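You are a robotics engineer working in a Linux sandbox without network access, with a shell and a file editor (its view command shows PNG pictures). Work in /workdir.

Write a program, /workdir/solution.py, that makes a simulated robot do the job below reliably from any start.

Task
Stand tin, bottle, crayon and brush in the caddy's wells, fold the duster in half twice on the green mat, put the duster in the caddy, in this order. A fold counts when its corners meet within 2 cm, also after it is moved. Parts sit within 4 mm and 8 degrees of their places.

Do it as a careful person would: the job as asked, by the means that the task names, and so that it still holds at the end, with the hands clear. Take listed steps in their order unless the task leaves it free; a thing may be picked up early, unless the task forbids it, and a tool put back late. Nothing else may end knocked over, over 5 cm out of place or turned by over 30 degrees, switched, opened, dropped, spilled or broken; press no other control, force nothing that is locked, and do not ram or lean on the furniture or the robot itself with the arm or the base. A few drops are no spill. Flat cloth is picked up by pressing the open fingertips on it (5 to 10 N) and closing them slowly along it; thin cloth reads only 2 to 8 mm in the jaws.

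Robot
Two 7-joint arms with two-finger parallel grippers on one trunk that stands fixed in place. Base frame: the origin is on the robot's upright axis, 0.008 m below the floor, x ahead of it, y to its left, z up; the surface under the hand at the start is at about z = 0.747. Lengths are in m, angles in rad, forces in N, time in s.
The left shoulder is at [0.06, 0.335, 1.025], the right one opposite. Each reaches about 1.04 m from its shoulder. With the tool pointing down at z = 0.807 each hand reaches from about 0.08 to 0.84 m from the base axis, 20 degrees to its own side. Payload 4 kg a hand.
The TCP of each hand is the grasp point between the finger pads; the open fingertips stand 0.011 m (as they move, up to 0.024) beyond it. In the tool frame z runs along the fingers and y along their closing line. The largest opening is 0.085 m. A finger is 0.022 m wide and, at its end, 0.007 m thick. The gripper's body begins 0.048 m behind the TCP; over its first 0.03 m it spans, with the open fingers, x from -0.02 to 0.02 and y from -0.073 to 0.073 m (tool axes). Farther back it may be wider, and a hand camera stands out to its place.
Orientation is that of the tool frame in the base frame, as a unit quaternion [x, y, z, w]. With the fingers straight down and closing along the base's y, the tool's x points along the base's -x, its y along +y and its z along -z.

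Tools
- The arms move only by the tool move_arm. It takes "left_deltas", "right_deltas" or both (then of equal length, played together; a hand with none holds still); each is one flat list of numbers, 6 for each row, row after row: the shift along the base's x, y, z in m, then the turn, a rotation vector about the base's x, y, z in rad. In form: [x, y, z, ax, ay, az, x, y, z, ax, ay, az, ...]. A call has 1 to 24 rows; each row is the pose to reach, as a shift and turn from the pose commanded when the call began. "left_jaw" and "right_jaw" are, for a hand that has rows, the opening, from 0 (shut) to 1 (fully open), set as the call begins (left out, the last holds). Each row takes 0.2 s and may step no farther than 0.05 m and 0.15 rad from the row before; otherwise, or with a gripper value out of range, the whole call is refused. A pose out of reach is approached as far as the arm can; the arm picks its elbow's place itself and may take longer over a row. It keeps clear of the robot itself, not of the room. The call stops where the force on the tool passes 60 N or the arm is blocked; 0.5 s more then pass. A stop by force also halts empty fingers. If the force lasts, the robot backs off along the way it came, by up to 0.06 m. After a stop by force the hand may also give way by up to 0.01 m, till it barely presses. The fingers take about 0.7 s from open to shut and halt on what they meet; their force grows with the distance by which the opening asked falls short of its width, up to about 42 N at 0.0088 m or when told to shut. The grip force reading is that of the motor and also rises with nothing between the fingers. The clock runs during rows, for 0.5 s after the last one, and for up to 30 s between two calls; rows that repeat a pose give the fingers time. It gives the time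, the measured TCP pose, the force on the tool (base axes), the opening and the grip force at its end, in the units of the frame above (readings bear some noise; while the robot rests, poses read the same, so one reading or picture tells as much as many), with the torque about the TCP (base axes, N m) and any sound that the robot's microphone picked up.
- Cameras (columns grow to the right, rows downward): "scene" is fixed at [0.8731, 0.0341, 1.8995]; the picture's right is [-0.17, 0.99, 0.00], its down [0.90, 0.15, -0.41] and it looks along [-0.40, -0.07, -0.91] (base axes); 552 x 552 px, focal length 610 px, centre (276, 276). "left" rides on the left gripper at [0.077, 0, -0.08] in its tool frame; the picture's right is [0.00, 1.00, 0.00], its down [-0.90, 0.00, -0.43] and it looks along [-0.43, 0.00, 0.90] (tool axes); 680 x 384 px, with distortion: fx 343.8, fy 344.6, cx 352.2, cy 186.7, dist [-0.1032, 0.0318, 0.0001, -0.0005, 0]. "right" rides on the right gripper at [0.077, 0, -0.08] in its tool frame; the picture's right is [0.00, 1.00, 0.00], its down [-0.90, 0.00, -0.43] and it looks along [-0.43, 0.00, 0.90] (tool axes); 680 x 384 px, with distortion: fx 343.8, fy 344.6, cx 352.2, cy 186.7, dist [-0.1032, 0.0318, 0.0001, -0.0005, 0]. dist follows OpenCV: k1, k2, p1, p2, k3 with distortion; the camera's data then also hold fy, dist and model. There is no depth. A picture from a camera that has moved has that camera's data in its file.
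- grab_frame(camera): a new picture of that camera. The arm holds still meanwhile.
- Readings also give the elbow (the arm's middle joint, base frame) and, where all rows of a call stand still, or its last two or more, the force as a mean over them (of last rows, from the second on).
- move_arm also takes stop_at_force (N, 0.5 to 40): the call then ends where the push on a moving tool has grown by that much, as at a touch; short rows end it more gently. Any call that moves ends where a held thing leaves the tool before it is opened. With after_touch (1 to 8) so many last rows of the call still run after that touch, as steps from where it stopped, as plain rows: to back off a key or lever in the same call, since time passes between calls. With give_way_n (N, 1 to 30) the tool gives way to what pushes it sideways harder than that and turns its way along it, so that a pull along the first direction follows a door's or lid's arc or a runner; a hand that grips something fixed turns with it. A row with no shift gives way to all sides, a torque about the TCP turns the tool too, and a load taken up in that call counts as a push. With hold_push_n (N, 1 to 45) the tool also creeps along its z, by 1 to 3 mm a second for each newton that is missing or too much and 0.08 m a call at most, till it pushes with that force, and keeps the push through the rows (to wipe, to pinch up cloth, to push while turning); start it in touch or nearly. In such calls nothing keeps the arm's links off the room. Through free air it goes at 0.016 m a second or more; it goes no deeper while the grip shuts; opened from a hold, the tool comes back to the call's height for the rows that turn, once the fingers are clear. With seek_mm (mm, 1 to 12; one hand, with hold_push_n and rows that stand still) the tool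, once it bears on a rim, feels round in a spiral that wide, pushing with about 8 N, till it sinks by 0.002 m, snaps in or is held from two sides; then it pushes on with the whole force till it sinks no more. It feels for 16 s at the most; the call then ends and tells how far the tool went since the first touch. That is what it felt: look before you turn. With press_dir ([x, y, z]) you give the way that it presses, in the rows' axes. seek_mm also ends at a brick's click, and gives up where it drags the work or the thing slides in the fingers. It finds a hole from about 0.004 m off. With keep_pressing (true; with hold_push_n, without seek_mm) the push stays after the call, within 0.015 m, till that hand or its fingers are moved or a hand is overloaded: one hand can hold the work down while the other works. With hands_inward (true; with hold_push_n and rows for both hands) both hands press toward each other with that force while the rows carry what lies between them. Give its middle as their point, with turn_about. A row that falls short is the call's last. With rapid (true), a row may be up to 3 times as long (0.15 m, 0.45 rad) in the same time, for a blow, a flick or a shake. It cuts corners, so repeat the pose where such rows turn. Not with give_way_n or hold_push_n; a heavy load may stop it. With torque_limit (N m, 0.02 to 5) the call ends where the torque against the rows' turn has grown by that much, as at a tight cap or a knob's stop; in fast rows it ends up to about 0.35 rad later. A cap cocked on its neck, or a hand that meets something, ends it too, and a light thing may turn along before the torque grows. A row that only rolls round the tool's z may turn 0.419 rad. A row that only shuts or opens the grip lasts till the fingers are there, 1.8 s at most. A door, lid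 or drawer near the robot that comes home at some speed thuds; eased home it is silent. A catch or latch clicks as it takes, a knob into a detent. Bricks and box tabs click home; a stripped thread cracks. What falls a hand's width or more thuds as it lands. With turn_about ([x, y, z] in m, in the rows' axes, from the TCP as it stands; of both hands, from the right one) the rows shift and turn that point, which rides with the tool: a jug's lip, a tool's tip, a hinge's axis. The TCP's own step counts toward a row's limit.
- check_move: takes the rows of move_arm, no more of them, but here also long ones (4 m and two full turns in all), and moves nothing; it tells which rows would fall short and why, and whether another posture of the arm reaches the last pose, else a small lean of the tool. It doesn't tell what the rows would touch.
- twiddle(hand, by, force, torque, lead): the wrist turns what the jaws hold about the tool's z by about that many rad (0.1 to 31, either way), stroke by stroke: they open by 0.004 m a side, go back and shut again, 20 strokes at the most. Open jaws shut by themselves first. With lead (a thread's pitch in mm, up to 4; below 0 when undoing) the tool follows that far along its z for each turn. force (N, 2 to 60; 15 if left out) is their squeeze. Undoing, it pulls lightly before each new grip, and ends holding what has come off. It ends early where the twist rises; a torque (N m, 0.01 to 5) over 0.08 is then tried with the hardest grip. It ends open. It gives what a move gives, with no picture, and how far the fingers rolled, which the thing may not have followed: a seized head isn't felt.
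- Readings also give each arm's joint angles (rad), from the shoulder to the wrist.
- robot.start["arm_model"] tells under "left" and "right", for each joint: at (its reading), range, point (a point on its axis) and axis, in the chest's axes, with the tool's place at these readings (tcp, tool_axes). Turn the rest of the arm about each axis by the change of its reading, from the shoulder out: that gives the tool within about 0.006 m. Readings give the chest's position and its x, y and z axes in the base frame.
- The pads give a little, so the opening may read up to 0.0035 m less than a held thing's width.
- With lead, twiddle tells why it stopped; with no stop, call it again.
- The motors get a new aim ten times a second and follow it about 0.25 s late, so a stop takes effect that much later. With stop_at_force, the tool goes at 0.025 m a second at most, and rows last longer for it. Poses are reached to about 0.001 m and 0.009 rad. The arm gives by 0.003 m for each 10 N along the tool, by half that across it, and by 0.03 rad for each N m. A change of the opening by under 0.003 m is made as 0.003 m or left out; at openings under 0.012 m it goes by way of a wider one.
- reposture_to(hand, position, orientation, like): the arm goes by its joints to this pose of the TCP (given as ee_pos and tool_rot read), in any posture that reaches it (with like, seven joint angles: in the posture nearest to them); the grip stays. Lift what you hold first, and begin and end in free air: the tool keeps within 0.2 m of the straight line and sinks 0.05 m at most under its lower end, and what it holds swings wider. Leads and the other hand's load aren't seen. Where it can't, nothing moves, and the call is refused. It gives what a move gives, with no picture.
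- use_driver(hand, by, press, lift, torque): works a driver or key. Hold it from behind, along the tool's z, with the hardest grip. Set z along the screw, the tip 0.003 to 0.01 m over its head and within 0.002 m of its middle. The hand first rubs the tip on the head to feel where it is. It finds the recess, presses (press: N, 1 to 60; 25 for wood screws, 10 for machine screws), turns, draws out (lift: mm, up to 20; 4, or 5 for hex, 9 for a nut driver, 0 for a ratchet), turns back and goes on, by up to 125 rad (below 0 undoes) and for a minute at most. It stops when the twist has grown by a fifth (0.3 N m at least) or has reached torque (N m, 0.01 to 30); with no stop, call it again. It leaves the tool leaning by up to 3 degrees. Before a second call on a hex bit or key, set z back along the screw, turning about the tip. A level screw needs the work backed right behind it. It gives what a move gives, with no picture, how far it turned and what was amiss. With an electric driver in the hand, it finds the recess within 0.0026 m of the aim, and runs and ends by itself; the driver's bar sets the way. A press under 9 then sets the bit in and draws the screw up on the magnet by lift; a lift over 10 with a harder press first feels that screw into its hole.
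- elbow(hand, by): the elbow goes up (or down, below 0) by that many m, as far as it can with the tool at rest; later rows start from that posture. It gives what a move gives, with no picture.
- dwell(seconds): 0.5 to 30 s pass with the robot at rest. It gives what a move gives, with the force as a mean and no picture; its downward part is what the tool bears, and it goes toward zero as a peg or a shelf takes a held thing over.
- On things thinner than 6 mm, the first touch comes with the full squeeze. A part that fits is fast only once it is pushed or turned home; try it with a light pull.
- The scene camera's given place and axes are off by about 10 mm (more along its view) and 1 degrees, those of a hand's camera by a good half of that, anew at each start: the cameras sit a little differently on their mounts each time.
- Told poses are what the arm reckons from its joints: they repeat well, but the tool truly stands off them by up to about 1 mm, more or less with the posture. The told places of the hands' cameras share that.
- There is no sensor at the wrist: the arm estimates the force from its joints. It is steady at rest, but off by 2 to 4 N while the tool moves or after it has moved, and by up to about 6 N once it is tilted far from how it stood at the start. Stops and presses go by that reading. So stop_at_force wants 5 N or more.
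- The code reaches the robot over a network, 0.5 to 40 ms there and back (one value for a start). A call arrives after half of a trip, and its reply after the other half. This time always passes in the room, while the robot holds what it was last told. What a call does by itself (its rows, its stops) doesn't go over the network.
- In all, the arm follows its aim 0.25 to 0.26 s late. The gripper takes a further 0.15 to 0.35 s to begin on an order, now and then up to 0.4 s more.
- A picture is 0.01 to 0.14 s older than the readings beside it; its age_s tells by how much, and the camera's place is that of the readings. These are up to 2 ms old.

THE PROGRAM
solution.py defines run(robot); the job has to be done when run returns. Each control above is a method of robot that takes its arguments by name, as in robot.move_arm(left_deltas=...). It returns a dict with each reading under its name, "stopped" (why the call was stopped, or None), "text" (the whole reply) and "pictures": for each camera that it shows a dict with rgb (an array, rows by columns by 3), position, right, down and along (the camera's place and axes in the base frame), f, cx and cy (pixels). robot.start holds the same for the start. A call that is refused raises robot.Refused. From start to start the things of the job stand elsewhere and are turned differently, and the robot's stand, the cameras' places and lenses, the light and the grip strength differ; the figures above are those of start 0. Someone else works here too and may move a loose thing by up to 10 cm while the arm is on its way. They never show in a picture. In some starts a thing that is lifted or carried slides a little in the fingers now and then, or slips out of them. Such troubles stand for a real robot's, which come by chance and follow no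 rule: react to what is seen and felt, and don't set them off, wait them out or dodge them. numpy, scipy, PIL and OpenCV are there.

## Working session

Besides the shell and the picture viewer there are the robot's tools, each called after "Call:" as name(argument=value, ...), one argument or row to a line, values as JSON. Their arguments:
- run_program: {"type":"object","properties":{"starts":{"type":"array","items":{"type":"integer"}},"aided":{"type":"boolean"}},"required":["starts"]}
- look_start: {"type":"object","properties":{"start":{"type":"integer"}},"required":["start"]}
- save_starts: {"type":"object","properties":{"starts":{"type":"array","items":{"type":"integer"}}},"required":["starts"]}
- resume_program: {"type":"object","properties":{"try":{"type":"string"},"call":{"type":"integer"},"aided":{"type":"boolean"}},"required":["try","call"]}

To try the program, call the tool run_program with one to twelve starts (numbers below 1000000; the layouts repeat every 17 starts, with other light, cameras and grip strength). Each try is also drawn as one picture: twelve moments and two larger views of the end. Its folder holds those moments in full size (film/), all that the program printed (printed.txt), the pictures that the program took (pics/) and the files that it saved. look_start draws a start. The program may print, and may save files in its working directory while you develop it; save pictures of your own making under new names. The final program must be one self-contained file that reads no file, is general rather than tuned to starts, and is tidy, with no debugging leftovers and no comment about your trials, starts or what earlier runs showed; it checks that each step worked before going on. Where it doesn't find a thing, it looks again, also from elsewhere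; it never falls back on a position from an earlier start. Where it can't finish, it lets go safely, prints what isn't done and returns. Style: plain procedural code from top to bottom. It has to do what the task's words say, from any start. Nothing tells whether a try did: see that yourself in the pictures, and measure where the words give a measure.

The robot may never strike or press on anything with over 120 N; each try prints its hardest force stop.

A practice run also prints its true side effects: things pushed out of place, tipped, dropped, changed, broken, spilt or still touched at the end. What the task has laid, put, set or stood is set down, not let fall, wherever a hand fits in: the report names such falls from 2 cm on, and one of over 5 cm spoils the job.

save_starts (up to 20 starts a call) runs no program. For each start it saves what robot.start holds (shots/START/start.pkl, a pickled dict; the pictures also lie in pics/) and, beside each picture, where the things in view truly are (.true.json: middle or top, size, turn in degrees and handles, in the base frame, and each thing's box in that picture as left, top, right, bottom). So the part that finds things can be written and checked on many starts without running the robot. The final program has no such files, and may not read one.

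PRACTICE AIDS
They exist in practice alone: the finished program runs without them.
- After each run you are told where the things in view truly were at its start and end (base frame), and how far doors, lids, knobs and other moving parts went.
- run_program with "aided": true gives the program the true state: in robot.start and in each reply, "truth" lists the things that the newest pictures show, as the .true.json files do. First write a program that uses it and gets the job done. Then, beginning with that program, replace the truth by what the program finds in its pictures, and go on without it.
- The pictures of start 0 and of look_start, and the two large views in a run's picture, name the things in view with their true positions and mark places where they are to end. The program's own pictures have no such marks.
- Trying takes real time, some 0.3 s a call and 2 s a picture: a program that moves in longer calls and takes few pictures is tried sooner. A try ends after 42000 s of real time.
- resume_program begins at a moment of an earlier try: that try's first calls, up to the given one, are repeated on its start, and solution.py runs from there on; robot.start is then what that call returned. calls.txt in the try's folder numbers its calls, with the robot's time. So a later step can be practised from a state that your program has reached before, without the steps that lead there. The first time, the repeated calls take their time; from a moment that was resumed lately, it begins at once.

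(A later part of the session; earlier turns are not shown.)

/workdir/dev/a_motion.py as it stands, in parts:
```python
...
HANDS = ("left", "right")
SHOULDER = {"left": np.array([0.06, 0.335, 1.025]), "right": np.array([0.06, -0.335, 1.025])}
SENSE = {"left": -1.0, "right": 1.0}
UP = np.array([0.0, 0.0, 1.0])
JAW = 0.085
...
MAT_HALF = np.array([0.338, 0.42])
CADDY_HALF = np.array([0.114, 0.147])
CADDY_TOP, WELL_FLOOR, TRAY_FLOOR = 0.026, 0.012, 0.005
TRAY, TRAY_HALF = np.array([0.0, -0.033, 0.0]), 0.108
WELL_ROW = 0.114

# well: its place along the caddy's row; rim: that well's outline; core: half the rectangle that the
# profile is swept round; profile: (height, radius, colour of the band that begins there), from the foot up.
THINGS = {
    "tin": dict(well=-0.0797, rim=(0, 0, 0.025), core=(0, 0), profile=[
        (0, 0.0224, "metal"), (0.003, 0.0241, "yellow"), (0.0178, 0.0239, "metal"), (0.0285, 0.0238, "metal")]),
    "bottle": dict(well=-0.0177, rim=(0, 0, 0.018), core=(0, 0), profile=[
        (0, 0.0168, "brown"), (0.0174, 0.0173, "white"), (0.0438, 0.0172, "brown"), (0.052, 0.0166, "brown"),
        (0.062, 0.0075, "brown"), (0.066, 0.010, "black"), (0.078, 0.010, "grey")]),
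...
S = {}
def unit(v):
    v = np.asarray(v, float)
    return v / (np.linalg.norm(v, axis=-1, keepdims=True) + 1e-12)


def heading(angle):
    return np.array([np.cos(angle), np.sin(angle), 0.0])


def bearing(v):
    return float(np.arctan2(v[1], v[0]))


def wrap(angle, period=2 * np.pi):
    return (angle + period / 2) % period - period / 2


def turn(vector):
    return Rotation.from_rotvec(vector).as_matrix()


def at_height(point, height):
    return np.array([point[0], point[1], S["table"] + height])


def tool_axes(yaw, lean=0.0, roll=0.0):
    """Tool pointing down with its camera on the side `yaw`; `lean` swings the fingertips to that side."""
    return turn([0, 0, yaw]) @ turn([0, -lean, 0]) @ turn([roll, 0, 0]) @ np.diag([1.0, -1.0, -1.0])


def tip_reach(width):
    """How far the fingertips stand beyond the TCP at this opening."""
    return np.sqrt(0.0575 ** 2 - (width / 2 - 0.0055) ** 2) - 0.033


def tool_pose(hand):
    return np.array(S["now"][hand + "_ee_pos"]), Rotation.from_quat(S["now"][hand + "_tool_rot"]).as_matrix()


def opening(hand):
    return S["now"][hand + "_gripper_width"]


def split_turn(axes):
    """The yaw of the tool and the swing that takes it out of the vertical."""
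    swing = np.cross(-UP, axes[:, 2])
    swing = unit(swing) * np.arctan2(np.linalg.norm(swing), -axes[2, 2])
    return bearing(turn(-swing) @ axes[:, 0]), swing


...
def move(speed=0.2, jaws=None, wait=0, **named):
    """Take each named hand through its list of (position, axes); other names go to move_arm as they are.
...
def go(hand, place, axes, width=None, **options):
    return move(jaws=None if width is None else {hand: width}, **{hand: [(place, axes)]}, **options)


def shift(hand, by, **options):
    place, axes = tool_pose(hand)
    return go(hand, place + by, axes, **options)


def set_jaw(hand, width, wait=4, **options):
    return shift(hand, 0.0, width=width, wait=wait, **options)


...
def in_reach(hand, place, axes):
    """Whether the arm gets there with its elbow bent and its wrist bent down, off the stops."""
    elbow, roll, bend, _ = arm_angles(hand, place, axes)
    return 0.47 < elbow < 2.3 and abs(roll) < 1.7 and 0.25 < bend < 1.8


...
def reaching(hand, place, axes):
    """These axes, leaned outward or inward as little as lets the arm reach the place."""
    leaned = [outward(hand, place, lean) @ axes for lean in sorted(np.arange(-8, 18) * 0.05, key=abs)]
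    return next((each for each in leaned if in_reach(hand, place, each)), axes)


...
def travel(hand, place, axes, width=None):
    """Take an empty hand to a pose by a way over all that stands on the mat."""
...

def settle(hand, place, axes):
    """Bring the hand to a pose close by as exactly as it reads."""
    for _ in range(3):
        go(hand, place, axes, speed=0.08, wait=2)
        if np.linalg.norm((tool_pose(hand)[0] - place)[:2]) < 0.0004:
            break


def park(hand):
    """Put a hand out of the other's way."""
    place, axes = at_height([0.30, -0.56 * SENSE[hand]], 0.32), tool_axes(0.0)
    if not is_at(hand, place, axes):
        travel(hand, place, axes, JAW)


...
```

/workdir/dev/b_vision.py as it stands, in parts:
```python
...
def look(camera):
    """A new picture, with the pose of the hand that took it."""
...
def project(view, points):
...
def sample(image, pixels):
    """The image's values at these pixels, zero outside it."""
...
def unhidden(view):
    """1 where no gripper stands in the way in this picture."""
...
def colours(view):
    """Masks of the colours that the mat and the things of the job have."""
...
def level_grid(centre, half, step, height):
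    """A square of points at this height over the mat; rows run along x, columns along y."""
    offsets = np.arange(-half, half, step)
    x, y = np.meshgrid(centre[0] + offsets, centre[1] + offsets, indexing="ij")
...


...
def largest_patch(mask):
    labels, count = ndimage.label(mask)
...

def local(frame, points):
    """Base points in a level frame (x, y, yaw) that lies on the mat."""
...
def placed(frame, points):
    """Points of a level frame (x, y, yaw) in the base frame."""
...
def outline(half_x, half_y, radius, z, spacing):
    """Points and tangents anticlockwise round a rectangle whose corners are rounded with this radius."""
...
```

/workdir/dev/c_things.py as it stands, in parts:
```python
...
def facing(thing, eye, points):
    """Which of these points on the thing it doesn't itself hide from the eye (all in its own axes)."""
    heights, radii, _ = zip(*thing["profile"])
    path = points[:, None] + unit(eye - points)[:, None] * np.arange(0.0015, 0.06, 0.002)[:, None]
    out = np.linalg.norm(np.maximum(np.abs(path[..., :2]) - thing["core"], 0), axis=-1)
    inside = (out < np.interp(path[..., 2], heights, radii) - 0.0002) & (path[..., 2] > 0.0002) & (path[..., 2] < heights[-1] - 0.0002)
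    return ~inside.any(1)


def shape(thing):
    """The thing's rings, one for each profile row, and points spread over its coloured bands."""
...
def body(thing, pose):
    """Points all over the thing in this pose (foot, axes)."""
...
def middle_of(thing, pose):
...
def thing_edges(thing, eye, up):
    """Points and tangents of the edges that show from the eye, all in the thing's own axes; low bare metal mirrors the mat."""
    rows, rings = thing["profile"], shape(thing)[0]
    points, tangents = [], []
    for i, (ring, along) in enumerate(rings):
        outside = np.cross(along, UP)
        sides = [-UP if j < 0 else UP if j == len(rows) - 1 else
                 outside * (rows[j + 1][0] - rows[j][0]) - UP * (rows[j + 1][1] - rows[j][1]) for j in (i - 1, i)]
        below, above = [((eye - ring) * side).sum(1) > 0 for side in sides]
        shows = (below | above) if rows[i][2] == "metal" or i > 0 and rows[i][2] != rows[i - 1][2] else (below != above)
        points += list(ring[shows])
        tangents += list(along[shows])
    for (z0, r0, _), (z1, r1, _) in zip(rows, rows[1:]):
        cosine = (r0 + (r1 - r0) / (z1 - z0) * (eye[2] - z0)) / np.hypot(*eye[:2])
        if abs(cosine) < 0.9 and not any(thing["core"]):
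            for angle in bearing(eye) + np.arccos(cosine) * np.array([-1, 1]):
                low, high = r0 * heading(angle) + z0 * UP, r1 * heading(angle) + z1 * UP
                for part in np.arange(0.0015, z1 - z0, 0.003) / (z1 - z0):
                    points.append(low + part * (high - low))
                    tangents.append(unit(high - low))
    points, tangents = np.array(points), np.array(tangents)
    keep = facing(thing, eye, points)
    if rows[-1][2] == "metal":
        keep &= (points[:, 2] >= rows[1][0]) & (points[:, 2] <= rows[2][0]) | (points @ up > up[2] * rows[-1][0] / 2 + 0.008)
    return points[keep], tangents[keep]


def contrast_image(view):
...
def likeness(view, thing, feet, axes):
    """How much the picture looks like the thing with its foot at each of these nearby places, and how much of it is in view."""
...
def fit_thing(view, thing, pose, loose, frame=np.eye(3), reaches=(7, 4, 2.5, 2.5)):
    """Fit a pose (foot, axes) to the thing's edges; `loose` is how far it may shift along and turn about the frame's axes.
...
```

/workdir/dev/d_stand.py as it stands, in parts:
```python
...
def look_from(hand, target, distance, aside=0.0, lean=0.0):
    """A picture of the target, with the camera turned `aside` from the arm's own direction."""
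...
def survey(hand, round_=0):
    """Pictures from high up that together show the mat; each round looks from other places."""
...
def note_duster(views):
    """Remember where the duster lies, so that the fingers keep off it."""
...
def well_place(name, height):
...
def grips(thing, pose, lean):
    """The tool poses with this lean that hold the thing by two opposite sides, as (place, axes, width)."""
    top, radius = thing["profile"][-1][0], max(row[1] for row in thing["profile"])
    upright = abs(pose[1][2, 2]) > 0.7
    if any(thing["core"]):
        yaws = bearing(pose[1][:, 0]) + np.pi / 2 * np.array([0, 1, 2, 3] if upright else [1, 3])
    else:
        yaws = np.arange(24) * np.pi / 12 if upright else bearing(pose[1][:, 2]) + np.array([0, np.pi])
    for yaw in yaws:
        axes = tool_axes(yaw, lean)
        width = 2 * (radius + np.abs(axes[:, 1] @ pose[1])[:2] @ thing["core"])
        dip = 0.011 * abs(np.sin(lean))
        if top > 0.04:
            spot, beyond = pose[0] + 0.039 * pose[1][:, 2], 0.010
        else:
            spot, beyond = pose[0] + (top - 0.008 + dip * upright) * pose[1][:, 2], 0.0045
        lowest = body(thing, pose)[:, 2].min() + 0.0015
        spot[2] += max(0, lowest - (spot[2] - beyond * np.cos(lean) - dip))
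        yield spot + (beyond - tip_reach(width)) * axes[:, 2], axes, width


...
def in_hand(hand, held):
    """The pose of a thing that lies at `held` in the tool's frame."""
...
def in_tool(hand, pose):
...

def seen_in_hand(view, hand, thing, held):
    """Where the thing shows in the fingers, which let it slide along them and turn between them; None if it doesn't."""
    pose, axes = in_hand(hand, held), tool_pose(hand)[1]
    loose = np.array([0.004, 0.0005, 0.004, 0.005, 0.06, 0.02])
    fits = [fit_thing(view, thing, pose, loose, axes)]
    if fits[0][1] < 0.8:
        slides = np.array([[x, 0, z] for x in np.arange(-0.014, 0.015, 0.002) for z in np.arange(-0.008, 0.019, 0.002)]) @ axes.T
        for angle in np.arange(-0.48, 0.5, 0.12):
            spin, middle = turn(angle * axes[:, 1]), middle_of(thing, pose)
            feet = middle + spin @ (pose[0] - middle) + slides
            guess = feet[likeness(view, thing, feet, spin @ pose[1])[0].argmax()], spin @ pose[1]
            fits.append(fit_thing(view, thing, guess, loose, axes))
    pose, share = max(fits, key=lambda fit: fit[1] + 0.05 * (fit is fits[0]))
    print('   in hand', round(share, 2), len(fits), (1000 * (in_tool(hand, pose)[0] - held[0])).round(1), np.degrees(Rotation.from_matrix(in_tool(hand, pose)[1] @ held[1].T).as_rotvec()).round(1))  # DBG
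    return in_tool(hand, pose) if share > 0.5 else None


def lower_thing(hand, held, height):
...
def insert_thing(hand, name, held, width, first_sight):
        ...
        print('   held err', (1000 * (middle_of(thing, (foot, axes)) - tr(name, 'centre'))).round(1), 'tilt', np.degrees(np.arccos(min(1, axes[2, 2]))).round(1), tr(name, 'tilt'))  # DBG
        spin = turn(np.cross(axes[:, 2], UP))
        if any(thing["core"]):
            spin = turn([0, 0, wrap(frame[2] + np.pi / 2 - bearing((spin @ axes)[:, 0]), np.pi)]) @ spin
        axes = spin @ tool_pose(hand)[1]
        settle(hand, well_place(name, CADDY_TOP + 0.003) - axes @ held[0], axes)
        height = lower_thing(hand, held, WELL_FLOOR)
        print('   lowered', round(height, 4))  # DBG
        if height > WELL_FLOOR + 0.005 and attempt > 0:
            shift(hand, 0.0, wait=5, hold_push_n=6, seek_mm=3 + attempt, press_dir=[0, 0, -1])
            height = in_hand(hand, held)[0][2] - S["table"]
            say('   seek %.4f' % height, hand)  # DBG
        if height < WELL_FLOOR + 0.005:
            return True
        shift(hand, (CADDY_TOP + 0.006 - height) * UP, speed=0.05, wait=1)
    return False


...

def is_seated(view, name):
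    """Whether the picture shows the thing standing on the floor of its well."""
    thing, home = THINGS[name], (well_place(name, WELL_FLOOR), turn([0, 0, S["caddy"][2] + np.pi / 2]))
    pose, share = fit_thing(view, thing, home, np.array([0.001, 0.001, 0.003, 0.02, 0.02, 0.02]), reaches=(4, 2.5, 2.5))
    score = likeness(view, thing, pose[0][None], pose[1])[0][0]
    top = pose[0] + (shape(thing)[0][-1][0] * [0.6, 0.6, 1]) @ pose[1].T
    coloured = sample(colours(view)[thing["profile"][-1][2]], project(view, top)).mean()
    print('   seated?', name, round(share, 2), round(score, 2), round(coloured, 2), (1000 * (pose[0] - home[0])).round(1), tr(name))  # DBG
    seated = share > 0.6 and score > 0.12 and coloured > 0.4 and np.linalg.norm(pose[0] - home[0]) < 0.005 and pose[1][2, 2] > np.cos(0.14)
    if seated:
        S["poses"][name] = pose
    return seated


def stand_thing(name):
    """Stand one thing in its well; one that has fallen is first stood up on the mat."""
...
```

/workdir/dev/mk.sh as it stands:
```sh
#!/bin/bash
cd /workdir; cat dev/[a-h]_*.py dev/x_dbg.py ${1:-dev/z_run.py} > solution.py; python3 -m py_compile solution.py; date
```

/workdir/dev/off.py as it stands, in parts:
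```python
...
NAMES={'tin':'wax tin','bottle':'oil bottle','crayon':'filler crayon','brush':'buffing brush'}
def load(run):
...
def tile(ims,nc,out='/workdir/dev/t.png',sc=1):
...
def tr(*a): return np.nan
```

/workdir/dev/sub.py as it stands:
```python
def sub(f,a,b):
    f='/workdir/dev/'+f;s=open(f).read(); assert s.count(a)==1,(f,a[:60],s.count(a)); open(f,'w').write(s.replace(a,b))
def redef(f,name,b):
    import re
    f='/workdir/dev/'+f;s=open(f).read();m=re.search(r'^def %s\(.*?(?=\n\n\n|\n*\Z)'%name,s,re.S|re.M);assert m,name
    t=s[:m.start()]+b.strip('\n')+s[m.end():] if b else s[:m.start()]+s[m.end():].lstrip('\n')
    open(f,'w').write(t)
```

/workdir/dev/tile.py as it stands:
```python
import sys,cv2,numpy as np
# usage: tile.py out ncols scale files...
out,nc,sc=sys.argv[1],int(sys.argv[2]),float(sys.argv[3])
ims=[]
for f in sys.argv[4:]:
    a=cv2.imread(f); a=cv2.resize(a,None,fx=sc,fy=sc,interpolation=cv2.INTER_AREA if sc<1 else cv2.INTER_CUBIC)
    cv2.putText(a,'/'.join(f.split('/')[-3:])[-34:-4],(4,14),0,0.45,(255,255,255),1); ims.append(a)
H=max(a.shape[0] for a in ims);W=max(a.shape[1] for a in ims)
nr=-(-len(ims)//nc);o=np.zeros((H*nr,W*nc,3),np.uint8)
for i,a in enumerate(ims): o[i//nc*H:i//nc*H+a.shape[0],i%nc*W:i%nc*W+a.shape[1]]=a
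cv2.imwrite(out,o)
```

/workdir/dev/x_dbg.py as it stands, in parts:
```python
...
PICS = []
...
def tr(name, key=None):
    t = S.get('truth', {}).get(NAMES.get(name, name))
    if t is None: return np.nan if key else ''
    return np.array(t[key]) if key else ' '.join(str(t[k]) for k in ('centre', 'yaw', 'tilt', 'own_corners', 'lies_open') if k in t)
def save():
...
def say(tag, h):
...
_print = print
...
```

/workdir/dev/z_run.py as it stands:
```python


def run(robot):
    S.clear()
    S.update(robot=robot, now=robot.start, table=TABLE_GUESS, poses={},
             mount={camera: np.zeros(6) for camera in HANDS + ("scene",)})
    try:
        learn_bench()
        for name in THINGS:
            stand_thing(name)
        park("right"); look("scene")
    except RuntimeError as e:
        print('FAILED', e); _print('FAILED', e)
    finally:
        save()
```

```bash
cd /workdir/dev; python3 - <<'E'
exec(open('/workdir/dev/sub.py').read())
sub('c_things.py','''if rows[i][2] == "metal" or i > 0 and rows[i][2] != rows[i - 1][2] else''','''if i in (0, len(rows) - 1) or rows[i][2] != rows[i - 1][2] else''')
sub('c_things.py','''    return ~inside.any(1)
''','''    return ~inside.any(1) & (points[:, 2] >= thing.get("sunk", 0.0))
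''')
redef('d_stand.py','seen_in_hand','''
def seen_in_hand(view, hand, thing, held):
    """Where the thing shows in the fingers, which let it slide down and turn a little between them; None if it doesn't."""
    (foot, axes), across = in_hand(hand, held), tool_pose(hand)[1][:, 1]
    level = unit(np.cross(UP, across))
    frame = np.column_stack([level, across, np.cross(level, across)])
    fits = []
    for slide in (0.0, -0.004, 0.004, 0.008, 0.012, 0.016, 0.02, 0.024):
        pose, share = fit_thing(view, thing, (foot + slide * frame[:, 2], axes),
                                np.array([0.0005, 0.0003, 0.002, 0.004, 0.02, 0.015]), frame, (6, 3, 2.5))
        fits.append((share - 2 * abs(slide) - 0.5 * np.linalg.norm(pose[1][:, 2] - axes[:, 2]), pose))
        if share > 0.92:
            break
    share, pose = max(fits, key=lambda fit: fit[0])
    print('   in hand', round(share, 2), len(fits), (1000 * (in_tool(hand, pose)[0] - held[0])).round(1), np.degrees(Rotation.from_matrix(in_tool(hand, pose)[1] @ held[1].T).as_rotvec()).round(1))  # DBG
    return in_tool(hand, pose) if share > 0.5 else None
''')
sub('d_stand.py','''pose[0] + (top - 0.008 + dip * upright) * pose[1][:, 2], 0.0045''','''pose[0] + (0.0205 + dip * upright) * pose[1][:, 2], 0.0045''')
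redef('d_stand.py','is_seated','''
def is_seated(view, name):
    """Whether the picture shows the thing standing on the floor of its well."""
    thing = dict(THINGS[name], sunk=CADDY_TOP - WELL_FLOOR)
    home = (well_place(name, WELL_FLOOR), turn([0, 0, S["caddy"][2] + np.pi / 2]))
    pose, share = fit_thing(view, thing, home, np.array([0.001, 0.001, 0.0003, 0.01, 0.01, 0.02]), reaches=(4, 2.5, 2.5))
    score = likeness(view, thing, pose[0][None], pose[1])[0][0]
    top = pose[0] + (shape(thing)[0][-1][0] * [0.6, 0.6, 1]) @ pose[1].T
    coloured = sample(colours(view)[thing["profile"][-1][2]], project(view, top)).mean()
    print('   seated?', name, round(share, 2), round(score, 2), round(coloured, 2), (1000 * (pose[0] - home[0])).round(1), tr(name))  # DBG
    seated = share > 0.6 and score > 0.12 and coloured > 0.4 and np.linalg.norm(pose[0] - home[0]) < 0.0045 and pose[1][2, 2] > np.cos(0.14)
    if seated:
        S["poses"][name] = pose
    return seated
''')
E
cat > t8.py <<'E'
exec(open('/workdir/dev/off.py').read())
import builtins
D=pickle.load(open('/workdir/dev/held.pkl','rb'))
print=lambda *a:LAST.__setitem__(0,a);LAST=[0]
def setnow(v):
    S.update(v['S']);S['now']={}
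    for h,(p,a,w) in v['hands'].items(): S['now'].update({h+'_ee_pos':p,h+'_tool_rot':Rotation.from_matrix(a).as_quat(),h+'_gripper_width':w})
E=[]
for r,n,v,u in D:
    if r.startswith(('009','/009')): continue
    th=THINGS[n];h=v['camera'];setnow(v);held=in_tool(h,S['poses'][n]);held=(held[0]-middle_of(th,held)*[0,1,0],held[1])
    s1=seen_in_hand(v,h,th,held);l1=LAST[0];setnow(u);s2=seen_in_hand(u,h,th,held)
    t=[t for t in u['truth'] if t['name']==NAMES[n]][0]
    ch=np.linalg.norm(body(th,s2)-body(th,s1),axis=1).max()
    p=in_hand(h,s2);e=(middle_of(th,p)-t['centre'])*1000;tl=np.degrees(np.arccos(min(1,p[1][2,2])))
    E.append([*np.abs(e),tl])
    if ch>.0012 or tl>1.5: builtins.print(r,n,l1[1],LAST[0][1:],round(ch*1000,1),'err',e.round(1),round(tl,1),t['tilt'])
builtins.print(np.median(E,0))
E
python3 t8.py
```

```text
010_start14 brush 0.96 (np.float64(0.91), 2, array([0.4, 0.1, 0.5]), array([ 0.1,  1.9, -0. ])) 0.6 err [-0.  -0.3 -0.9] 2.4 1
/010_start2 crayon 0.91 (np.float64(0.87), 8, array([ 0.1, -0.2,  1.3]), array([-0. , -0.1, -0. ])) 1.8 err [ 0.2  0.9 -0. ] 0.6 0
/010_start2 brush 0.96 (np.float64(0.95), 1, array([ 0.1,  0. , -0.2]), array([-0. ,  0.4,  0.1])) 0.3 err [-0.3  0.  -1. ] 1.8 0
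/010_start6 crayon 0.87 (np.float64(0.91), 3, array([1. , 0. , 0.4]), array([-0.1,  0.6,  0. ])) 1.4 err [-0.   0.6 -0.8] 0.6 0
/010_start6 brush 0.97 (np.float64(0.94), 1, array([ 0.3,  0. , -0.1]), array([ 0. ,  0.8, -0.1])) 0.3 err [ 0.1 -0.8 -0.6] 1.5 1
/011_start1 brush 0.98 (np.float64(0.97), 1, array([-0.1, -0.1, -0.1]), array([ 0.,  1., -0.])) 0.4 err [-0.1 -1.3 -0.7] 1.8 0
011_start10 brush 0.96 (np.float64(0.86), 8, array([ 0.6,  0. , -0.1]), array([-0. ,  0.3,  0.5])) 0.6 err [-0.1  1.  -0.5] 1.5 0
011_start11 bottle 0.95 (np.float64(0.9), 8, array([-2.2, -0.3,  1.7]), array([ 0.2, -1.2,  0.1])) 1.7 err [ 1.4  1.1 -1.3] 1.5 2
011_start11 brush 1.0 (np.float64(0.9), 8, array([ 2.8,  0. , -0. ]), array([-0.2,  0.8,  0.3])) 3.5 err [3.3 1.1 5.7] 0.7 3
/011_start4 brush 0.93 (np.float64(0.95), 1, array([ 0.6,  0. , -0.1]), array([-0. ,  1.5, -0.3])) 0.4 err [-0.4  1.2 -0.4] 1.8 0
/011_start7 bottle 0.91 (np.float64(0.81), 8, array([-2.1, -2. , 12.5]), array([ 2.7,  0.5, -0. ])) 13.2 err [-0.1 -0.3 -0. ] 2.6 3
/011_start7 brush 0.95 (np.float64(0.95), 3, array([0.7, 0. , 4.8]), array([-0. ,  1.7, -0.1])) 5.1 err [ 0.  -0.9 -0.4] 2.1 0
/011_start7 brush 0.95 (np.float64(0.94), 1, array([-2.8,  0.4, -0.4]), array([-0.2, -7.3,  0.6])) 8.3 err [-1.7 -0.5 -0.9] 10.2 0
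/011_start8 brush 0.95 (np.float64(0.98), 1, array([ 1.2,  0.1, -0.1]), array([ 0. ,  2. , -0.1])) 0.3 err [ 0.3 -0.1  0.4] 2.4 0
/011_start9 brush 0.95 (np.float64(0.96), 3, array([-0.2,  0. ,  6.5]), array([ 0. ,  0.8, -0.2])) 7.9 err [ 0.1 -0.1  0.3] 1.1 1
[0.4198 0.5455 0.6158 0.5348]
```

```bash
cd /workdir/dev; python3 - <<'E'
exec(open('/workdir/dev/sub.py').read())
sub('d_stand.py','''        if height > WELL_FLOOR + 0.005 and attempt > 0:
''','''        if height > CADDY_TOP + 0.002:
            foot, axes = in_hand(hand, held)
            held, height = in_tool(hand, (at_height(foot, CADDY_TOP), axes)), CADDY_TOP
        elif height > WELL_FLOOR + 0.005 and attempt > 0:
''')
E
cat > t5.py <<'E'
exec(open('/workdir/dev/off.py').read())
import json
ims=[]
for k in range(17):
    f=sorted(glob.glob(f'/workdir/shots/{k}/pics/*scene*.true.json'))[0];J=json.load(open(f));J=J if isinstance(J,list) else J.get('things',J)
    a=np.full((330,420,3),255,np.uint8);px=lambda p:(int(210-p[1]*300),int(330-p[0]*300))
    for t in J:
        c=t.get('centre') or t.get('top')
        if t['name']=='duster':
            for q in t['own_corners']: cv2.circle(a,px(q),3,(220,180,0),-1)
            continue
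        if 'size' not in t: continue
        R=turn([0,0,np.radians(t['yaw'])])[:2,:2];P=np.array([px(c[:2]+R@(np.array(s)*t['size'][:2]/2)) for s in((1,1),(1,-1),(-1,-1),(-1,1))])
        cv2.polylines(a,[P],True,(0,150,0) if 'mat' in t['name'] else (200,90,30) if t['name']=='caddy' else (90,90,90))
    for h in HANDS: cv2.circle(a,px(SHOULDER[h]),int(.71*300),(150,150,255))
    cv2.putText(a,str(k),(5,20),0,.6,(0,0,0));ims.append(a)
tile(ims,4,sc=.9)
E
python3 t5.py
```

```text
(no output)
```

View /workdir/dev/t.png

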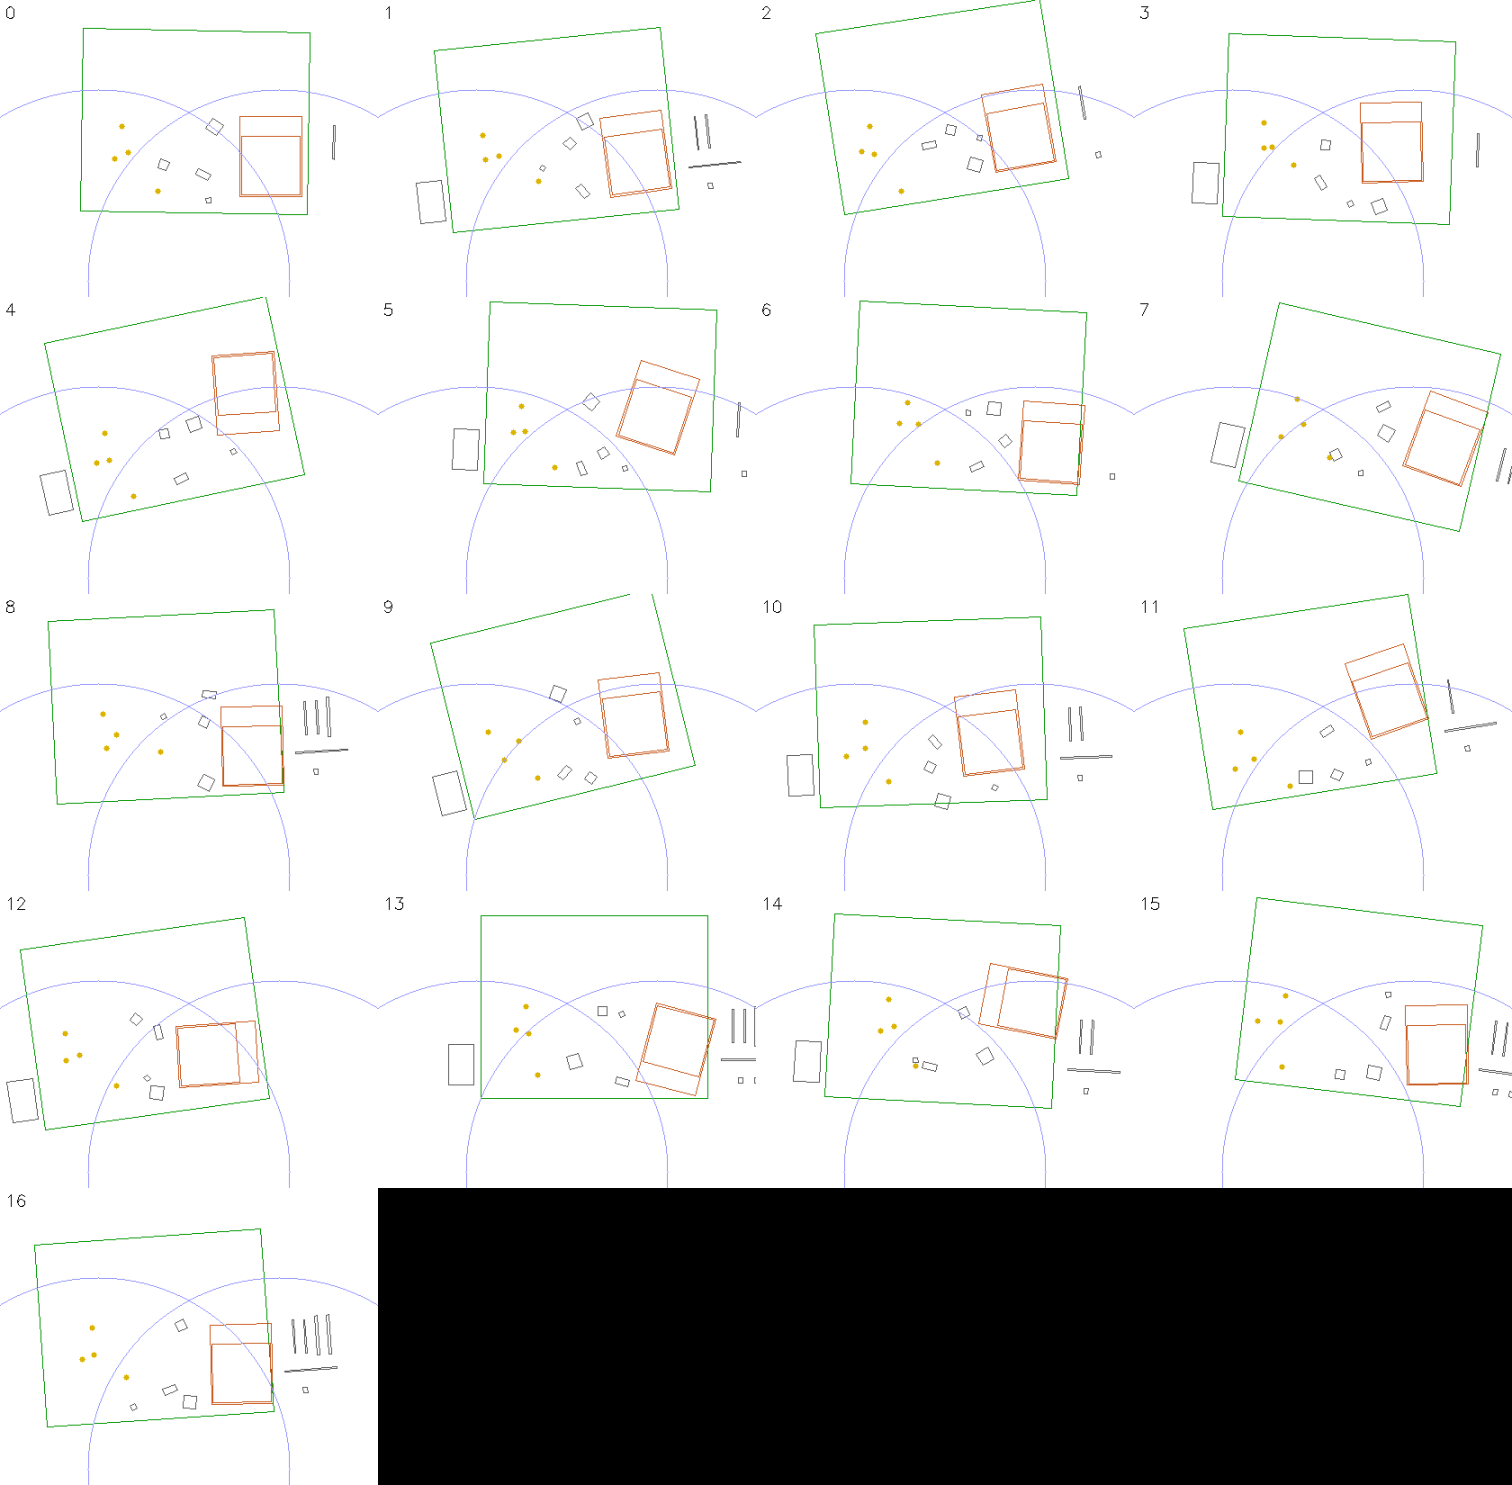

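```bash
cd /workdir; ls runs | tr '\n' ' '; for r in 005 006 007; do ls runs/${r}_*/pics/*.png | wc -l; done; python3 dev/tile.py dev/t.png 4 0.55 $(ls runs/007_*/pics/*.png | tail -12)
```

```text
002_start0 003_start0 004_start0 005_start0 006_start0 007_start0 008_start0 008_start11 008_start12 008_start14 008_start4 008_start7 009_start11 009_start12 009_start14 009_start5 010_start1 010_start11 010_start14 010_start2 010_start3 010_start6 011_start1 011_start10 011_start11 011_start2 011_start4 011_start7 011_start8 011_start9 15
21
19
```

View /workdir/dev/t.png

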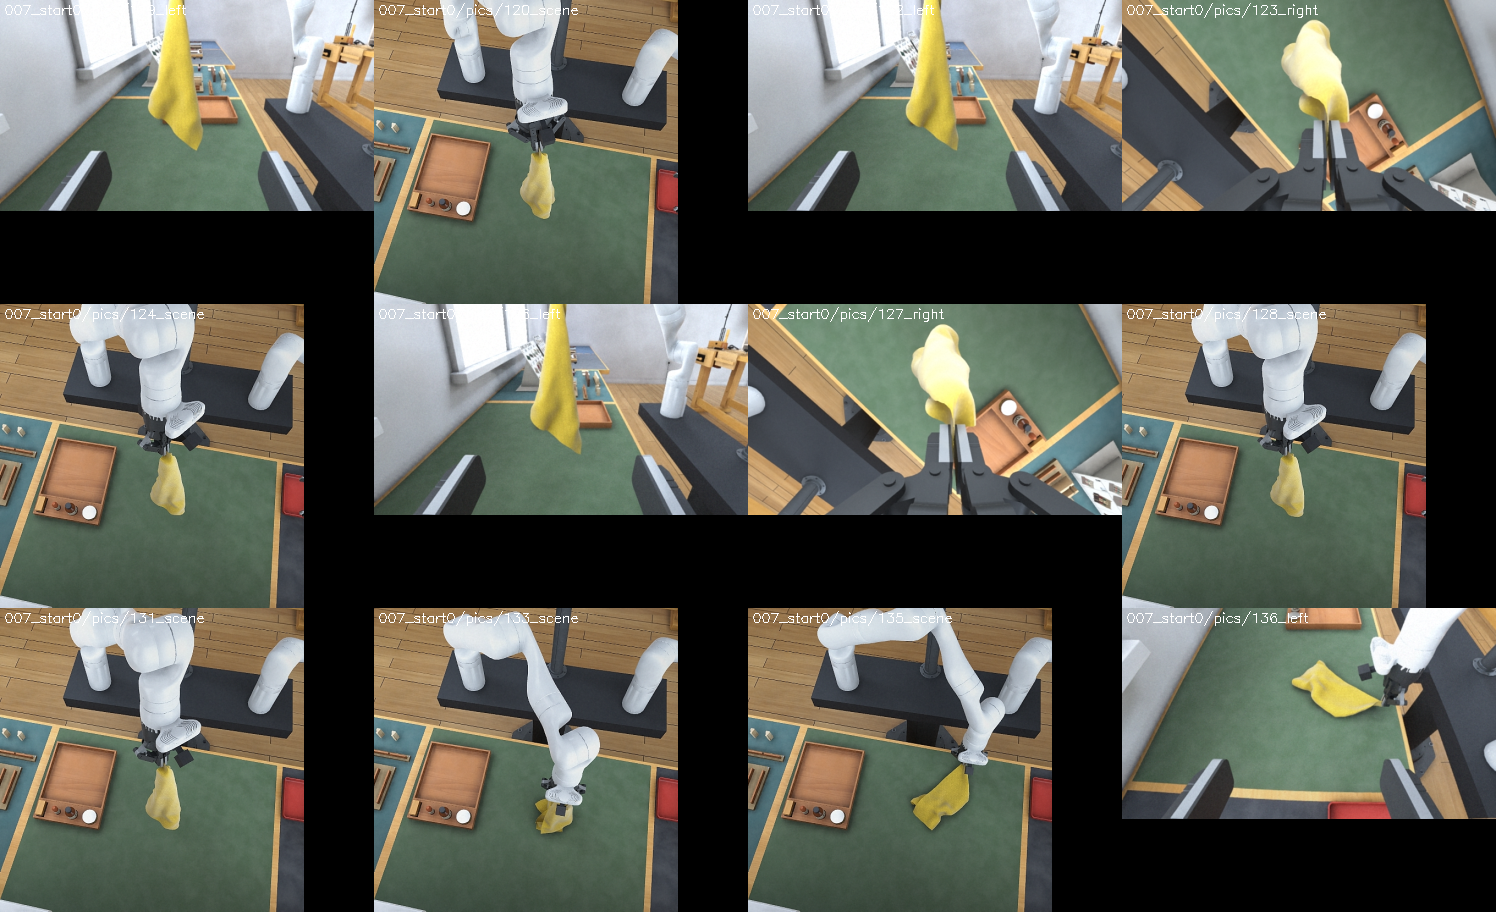

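```bash
cd /workdir/dev; cat > e_sight.py <<'E'


# ---------------------------------------------------------------- seeing the duster

def choose_workplace():
    """The frame of the square on which the duster is spread: on the mat, clear of the caddy and before the robot."""
    rim = local(S["mat"], placed(S["caddy"], outline(*CADDY_HALF, 0, 0, 0.01)[0]))
    ahead = max(-MAT_HALF[0] + 0.045 + SIDE / 2, local(S["mat"], [0.48, 0.05, 0])[0])
    aside = np.clip(local(S["mat"], [0.5, 0.02, 0])[1], rim[:, 1].max() + 0.06 + SIDE / 2, MAT_HALF[1] - 0.04 - SIDE / 2)
    S["work"] = np.r_[placed(S["mat"], [ahead, aside, 0])[:2], S["mat"][2]]


def duster_outline(views, centre, half):
    """The duster's outline as points 2 mm apart, anticlockwise, and for each whether the mat shows beside it."""
    grid = level_grid(centre, half, 0.001, 0.001)
    cloth, seen = True, False
    for view in views:
        pixels = project(view, grid)
        shows = sample(unhidden(view), pixels) > 0.99
        cloth, seen = cloth & ((sample(colours(view)["cloth"], pixels) > 0.6) | ~shows), seen | shows
    seen &= (np.abs(local(S["mat"], grid)[..., :2]) < MAT_HALF - 0.004).all(-1)
    patch = largest_patch(cv2.morphologyEx((cloth & seen).astype(np.uint8), cv2.MORPH_OPEN, np.ones((3, 3))))
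    if patch.sum() < 800:
        return np.zeros((0, 3)), np.zeros(0, bool)
    column, row = max(cv2.findContours(patch.astype(np.uint8), cv2.RETR_EXTERNAL, cv2.CHAIN_APPROX_NONE)[0], key=len)[:, 0].T
    line = ndimage.gaussian_filter1d(grid[row, column], 1.5, axis=0, mode="wrap")
    run = np.cumsum(np.linalg.norm(line - np.roll(line, 1, 0), axis=1))
    picks = np.searchsorted(run, np.arange(0, run[-1], 0.002))
    return line[picks], cv2.erode(seen.astype(np.uint8), np.ones((5, 5)), borderValue=0)[row, column][picks] > 0


def fit_line(points):
    """A point on the line through these points, its direction along them and how far they stray from it."""
    middle = points.mean(0)
    along = np.linalg.svd(points - middle, full_matrices=False)[2][0]
    along = along * np.sign(along @ (points[-1] - points[0]))
    return middle, along, np.cross(points - middle, along)[:, 2].std()


def find_corners(views, line, clear):
    """The pointed places of an outline, each with its tip, its two sides and how much it looks like a flat corner (0 to 1)."""
    if len(line) < 50:
        return []
    back, ahead = unit(np.roll(line, 12, 0) - line), unit(np.roll(line, -12, 0) - line)
    angles = np.arctan2(np.cross(ahead, back)[:, 2], (ahead * back).sum(1)) % (2 * np.pi)
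    corners = []
    for i in np.flatnonzero((angles < 2.45) & (angles == ndimage.minimum_filter1d(angles, 21, mode="wrap")) & clear):
        arms = [np.take(line, i + way * np.arange(3, min(160, len(line) // 2)), axis=0, mode="wrap") for way in (1, -1)]
        (first, along, stray), (second, other, other_stray) = [fit_line(arm[:17]) for arm in arms]
        angle = np.arctan2(np.cross(along, other)[2], along @ other)
        tip = first + along * np.cross(second - first, other)[2] / max(np.sin(angle), 0.1)
        blunt = np.linalg.norm(tip - line[i])
        tip = tip if blunt < 0.008 else line[i]
        lengths = [next((0.002 * n for n in range(10, len(arm), 3) if fit_line(arm[:n])[2] > 0.0007 + 0.000012 * n), 0.002 * len(arm)) for arm in arms]
        wedge = tip + np.array([a * along + b * other for a in np.arange(0.005, 0.055, 0.0025) for b in np.arange(0.005, 0.06 - a, 0.0025)])
        shades = [sample(cv2.GaussianBlur(contrast_image(view), (0, 0), 1.0), project(view, wedge)) for view in views
                  if sample(unhidden(view), project(view, wedge)).min() > 0.99]
        uneven = np.mean([np.linalg.norm(shade.std(0)) for shade in shades]) if shades else 3.0
        doubt = ((angle - np.pi / 2) / 0.15) ** 2 + (max(stray, other_stray) / 0.0012) ** 2 + (blunt / 0.008) ** 2 + (uneven / 4) ** 2
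        corners.append(dict(tip=tip, index=i, sides=(along, other), lengths=lengths, angle=angle, inward=unit(along + other), rating=1 / (1 + doubt),
                            info=(np.degrees(angle), 1000 * max(stray, other_stray), 1000 * blunt, uneven),  # DBG
                            ))
    return corners


def read_duster(views, centre, half):
    line, clear = duster_outline(views, centre, half)
    area = np.cross(line, np.roll(line, -1, 0))[:, 2].sum() / 2
    sight = dict(views=views, line=line, clear=clear, area=area, corners=find_corners(views, line, clear))
    sketch(sight, centre, half)  # DBG
    return sight


def see_duster(centre):
    """Look down on the duster from both sides, with both hands empty."""
    for _ in range(3):
        poses = {}
        for hand in HANDS:
            yaw = S["work"][2] - SENSE[hand] * np.pi / 2
            place = at_height(centre, 0.35) + 0.14 * heading(yaw)
            poses[hand] = (place, reaching(hand, place, tool_axes(yaw)))
        travel_both(poses, JAW)
        sight = read_duster([look(hand) for hand in HANDS], centre, 0.36)
        if sight["area"] > 0.008 and np.linalg.norm((sight["line"].mean(0) - centre)[:2]) < 0.13:
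            return sight
        if sight["area"] <= 0.008:
            note_duster(survey("left"))
        centre = (sight["line"] if sight["area"] > 0.008 else np.vstack([S["heap"], centre])).mean(0)
    raise RuntimeError("the duster was not found")
E
cat > f_spread.py <<'E'


# ---------------------------------------------------------------- spreading the duster

def pinch_axes(hand, spot, yaw, later=0.0):
    """Tool axes that put both fingertips on the spot, closing across `yaw`, with wrist room for a `later` turn; or None."""
    choices = [(abs(lean) + 0.1 * max(abs(twist), abs(twist + later)) + (max(abs(twist), abs(twist + later)) > 2.5), tool_axes(each, lean))
               for each in (yaw, yaw + np.pi) for twist in [wrap(each - bearing(spot - SHOULDER[hand]))] for lean in np.arange(-6, 7) * 0.1
               if all(in_reach(hand, at_height(spot, height), tool_axes(each, lean)) for height in (0.02, 0.135))]
    return min(choices, key=lambda choice: choice[0], default=(0, None))[1]


def pinch(hand, spot, axes, width, thickness=0.002):
    """Press the open fingertips on the cloth, close them along it and lift a little. Tells whether they hold it."""
    go(hand, at_height(spot, 0.03) - tip_reach(width) * axes[:, 2], axes, width, speed=0.15)
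    go(hand, at_height(spot, 0.003 + thickness + 0.011 * abs(axes[2, 0])) - tip_reach(width) * axes[:, 2], axes, speed=0.05)
    shift(hand, 0.0, wait=3, hold_push_n=7, press_dir=[0, 0, -1])
    say('   pressed', hand)  # DBG
    set_jaw(hand, 0.0, wait=6, hold_push_n=7, press_dir=[0, 0, -1])
    shift(hand, 0.012 * UP, speed=0.05, wait=1)
    print('   pinched', hand, spot.round(3), opening(hand))  # DBG
    return holds_cloth(hand)


def holds_cloth(hand):
    return 0.0012 < opening(hand) < 0.02


def release(hands):
    """Open the fingers a little where they are, and lift them off the cloth."""
    move(jaws={hand: 0.035 for hand in hands}, wait=4, **{hand: [tool_pose(hand)] for hand in hands})
    move(speed=0.12, **{hand: [(tool_pose(hand)[0] - 0.03 * tool_pose(hand)[1][:, 2] + 0.03 * UP, tool_pose(hand)[1])] for hand in hands})


def take_corner(hand, corner, aim):
    """Look closely at a corner and pinch it; `aim` is the bearing that it is to point in later. Tells whether the hand has it."""
    spot = corner["tip"] + 0.032 * corner["inward"]
    axes = pinch_axes(hand, spot, bearing(corner["inward"]), wrap(aim - bearing(-corner["inward"])))
    if axes is None or not travel(hand, at_height(spot, 0) - 0.135 * axes[:, 2], axes, 0.07):
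        return False
    close = [each for each in read_duster([look(hand)], spot, 0.12)["corners"] if np.linalg.norm(each["tip"] - corner["tip"]) < 0.035]
    if not close:
        return False
    seen = min(close, key=lambda each: np.linalg.norm(each["tip"] - corner["tip"]))
    axes = turn([0, 0, wrap(bearing(seen["inward"]) - bearing(corner["inward"]))]) @ axes
    S["grip"][hand] = split_turn(axes)[0] - bearing(-seen["inward"])
    return pinch(hand, seen["tip"] + 0.032 * seen["inward"], axes, 0.042)


def holding_pose(hand, point, aim):
    """The tool pose that has the pinched cloth at this point, with its corner pointing in the bearing `aim`."""
    axes = reaching(hand, point + 0.03 * UP, tool_axes(aim + S["grip"][hand]))
    return point - tip_reach(0) * axes[:, 2], axes


def lay_out(ends, aims, direction, length):
    """Lift the cloth till it hangs, and draw it along `direction` down onto the mat so that the hands end at `ends`."""
    run, top = length + 0.1, length + 0.025
    paths = {}
    for hand, end in ends.items():
        place, axes = tool_pose(hand)
        aim = split_turn(axes)[0] - S["grip"][hand]
        start = at_height(end - run * direction, top)
        paths[hand] = [holding_pose(hand, at_height(0.6 * place + 0.4 * start, 0.7 * top), aim), holding_pose(hand, start, aims[hand])]
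    if not move(speed=0.15, wait=4, **paths):
        return False
    peek()  # DBG
    drops = [(0.0, top), (0.02, length), (0.10, length - 0.03), (0.1 + 0.5 * length, 0.52 * length), (run - 0.03, 0.03), (run, 0.008)]
    paths = {hand: [holding_pose(hand, at_height(end - (run - gone) * direction, height), aims[hand]) for gone, height in drops[1:]]
             for hand, end in ends.items()}
    return move(speed=0.12, wait=1, **paths) and all(holds_cloth(hand) for hand in ends)
E
python3 - <<'E'
exec(open('/workdir/dev/sub.py').read())
sub('a_motion.py','WELL_ROW = 0.114\n','WELL_ROW = 0.114\nSIDE = 0.30\n')
sub('a_motion.py','def settle(','''def travel_both(poses, width):
    """Take both empty hands to their poses at once, so that neither stands in the other's way."""
    low = {hand: [(at_height(tool_pose(hand)[0], 0.135), tool_pose(hand)[1])] for hand in HANDS if tool_pose(hand)[0][2] < S["table"] + 0.13}
    if low:
        move(**low)
    if any(map(is_cramped, HANDS)) or not move(speed=0.24, jaws={hand: width for hand in HANDS}, wait=1, **{hand: [poses[hand]] for hand in HANDS}):
        park("left")
        for hand in HANDS[::-1]:
            travel(hand, *poses[hand], width)


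def settle(''')
sub('b_vision.py','''            "tan":''','''            "cloth": (hue > 38) & (hue < 70) & (sat > 0.15),
            "tan":''')
open('x_dbg.py','a').write('''
def ortho(views, centre, half, n=360):
    g = level_grid(centre, half, 2 * half / n, 0.001)[:n, :n][::-1, ::-1]
    num = den = 0
    for k, v in enumerate(views):
        px = project(v, g); w = (sample(unhidden(v), px) + 1e-3) * sample(np.ones(v['rgb'].shape[:2]), px) * (1 if k == 0 else 1e-2)
        num = num + sample(v['rgb'], px) * w[..., None]; den = den + w[..., None]
    a = np.ascontiguousarray((num / np.maximum(den, 1e-9)).astype(np.uint8))
    return a, lambda p: (int((centre[1] + half - p[1]) / (2 * half) * n - .5), int((centre[0] + half - p[0]) / (2 * half) * n - .5))
def sketch(s, centre, half):
    if half > .3 and len(s['line']): centre = (s['line'].max(0) + s['line'].min(0)) / 2; half = max(.13, np.ptp(s['line'], axis=0).max() / 2 + .03)
    a, px = ortho(s['views'], centre, half)
    for p in s['line'][::2]: cv2.circle(a, px(p), 0, (0, 255, 255))
    for c in s['corners']: cv2.circle(a, px(c['tip']), 3, (255, 0, 0)); cv2.putText(a, '%d' % (100 * c['rating']), px(c['tip']), 0, .45, (255, 255, 255))
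    oc = tr('duster', 'own_corners')
    if np.ndim(oc):
        for p in oc: cv2.drawMarker(a, px(p), (0, 0, 255), cv2.MARKER_CROSS, 7)
        for c in s['corners']:
            if c['rating'] > .08: print('      corner', c['tip'][:2].round(3), 'r %.2f' % c['rating'], np.round(c['info'], 1), np.round(c['lengths'], 2), 'd %.0f' % (1000 * np.linalg.norm(oc - c['tip'], axis=1).min()))
    print('  duster area %.4f' % s['area'], tr('duster'))
    cv2.putText(a, str(len(PICS)), (3, 14), 0, .5, (255, 255, 255))
    cv2.imwrite('d%03d.png' % len(PICS), a[..., ::-1])
def peek():
    a = look('scene')['rgb']; a = cv2.resize(a[60:500, 80:520], (360, 360), interpolation=cv2.INTER_AREA)
    print('  peek', [opening(h) for h in HANDS], tr('duster'))
    cv2.putText(a, str(len(PICS)), (3, 14), 0, .5, (255, 255, 255)); cv2.imwrite('d%03d.png' % len(PICS), a[..., ::-1])
def resume(robot, run):
    S.clear(); S.update(pickle.load(open('/workdir/runs/%s/pics.pkl' % run, 'rb'))[-1]['S']); S.update(robot=robot, now=robot.start); S.setdefault('grip', {})
''')
E
cat > y1.py <<'E'


def run(robot):
    resume(robot, '011_start10')
    try:
        choose_workplace(); W = S["work"]; print(W)
        s = see_duster(S["heap"].mean(0))
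        c = max(s["corners"], key=lambda c: c["rating"])
        park("right")
        end = placed(W, [0.13, 0.2, 0]); d = heading(W[2] + 1.0)
        if take_corner("left", c, bearing(d)):
            print(lay_out({"left": end}, {"left": bearing(d)}, d, 0.40))
            peek()
            near = end - 0.33 * d
            s = read_duster([look_from("right", near, 0.3, -0.9)], near, 0.2)
    except RuntimeError as e:
        print('FAILED', e); _print('FAILED', e)
    finally:
        save()
E
cat > v.sh <<'E'
#!/bin/bash
# v.sh [run] [ncols] [scale] [first] [last]
cd /workdir; R=${1:-$(ls -d runs/* | tail -1)}; [ -d "$R" ] || R=runs/$R; python3 - "$R" ${2:-4} ${3:-1} ${4:-0} ${5:-9999} <<'P'
import sys,glob,cv2,numpy as np
R,nc,sc,a,b=sys.argv[1],int(sys.argv[2]),float(sys.argv[3]),int(sys.argv[4]),int(sys.argv[5])
ims=[cv2.imread(f) for f in sorted(glob.glob(R+'/d[0-9]*.png')) if a<=int(f.split('/d')[-1][:3])<=b]
ims+=[np.zeros_like(ims[0])]*(-len(ims)%nc)
o=np.vstack([np.hstack(ims[i:i+nc]) for i in range(0,len(ims),nc)]);cv2.imwrite('dev/t.png',cv2.resize(o,None,fx=sc,fy=sc,interpolation=cv2.INTER_AREA))
P
E
chmod +x v.sh; ./mk.sh dev/y1.py
```

```text
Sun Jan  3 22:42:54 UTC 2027
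```

Call:
resume_program(
  try="011_start10",
  call=107,
  aided=true,
)

```text
start 10: the program ran to its end; ended at 233 s after 20 calls; force stops 0; side effects: care cloth is still touched; picture: runs/012_start10/film.png
truly, at the start (base frame, m): caddy middle [0.585, -0.165, 0.76], turned -83.0 degrees; wax tin middle [0.332, 0.008, 0.762], turned -15.0 degrees; oil bottle middle [0.459, 0.056, 0.787], turned -118.0 degrees; filler crayon middle [0.383, -0.185, 0.78], turned -121.0 degrees; buffing brush middle [0.551, 0.037, 0.764], turned -135.0 degrees; duster middle [0.505, 0.291, 0.766], its own corners [[0.625, 0.296, 0.749], [0.527, 0.296, 0.748], [0.404, 0.207, 0.748], [0.499, 0.366, 0.748]], 24% lying open; green mat top [0.661, 0.054, 0.747], turned 92.0 degrees; caddy top [0.552, -0.169, 0.752], turned 97.0 degrees; scrap tray middle [0.427, 0.535, 0.758], turned -88.0 degrees; short divider middle [0.617, -0.463, 0.763], turned -88.0 degrees; drawer pull middle [0.419, -0.501, 0.768], turned -88.0 degrees; short divider middle [0.619, -0.505, 0.763], turned -88.0 degrees; long divider middle [0.495, -0.523, 0.763], turned -88.0 degrees
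truly, at the end (base frame, m): caddy middle [0.585, -0.165, 0.76], turned -83.0 degrees; wax tin middle [0.689, -0.072, 0.774], turned -37.0 degrees; oil bottle middle [0.696, -0.134, 0.799], turned -110.0 degrees; filler crayon middle [0.702, -0.184, 0.792], turned -83.0 degrees; buffing brush middle [0.71, -0.241, 0.776], turned 6.0 degrees; duster middle [0.54, 0.2, 0.755], its own corners [[0.432, 0.013, 0.753], [0.525, 0.2, 0.75], [0.642, 0.403, 0.756], [0.52, 0.214, 0.748]], 45% lying open; green mat top [0.661, 0.054, 0.747], turned 92.0 degrees; caddy top [0.552, -0.169, 0.752], turned 97.0 degrees; scrap tray middle [0.427, 0.535, 0.758], turned -88.0 degrees
```

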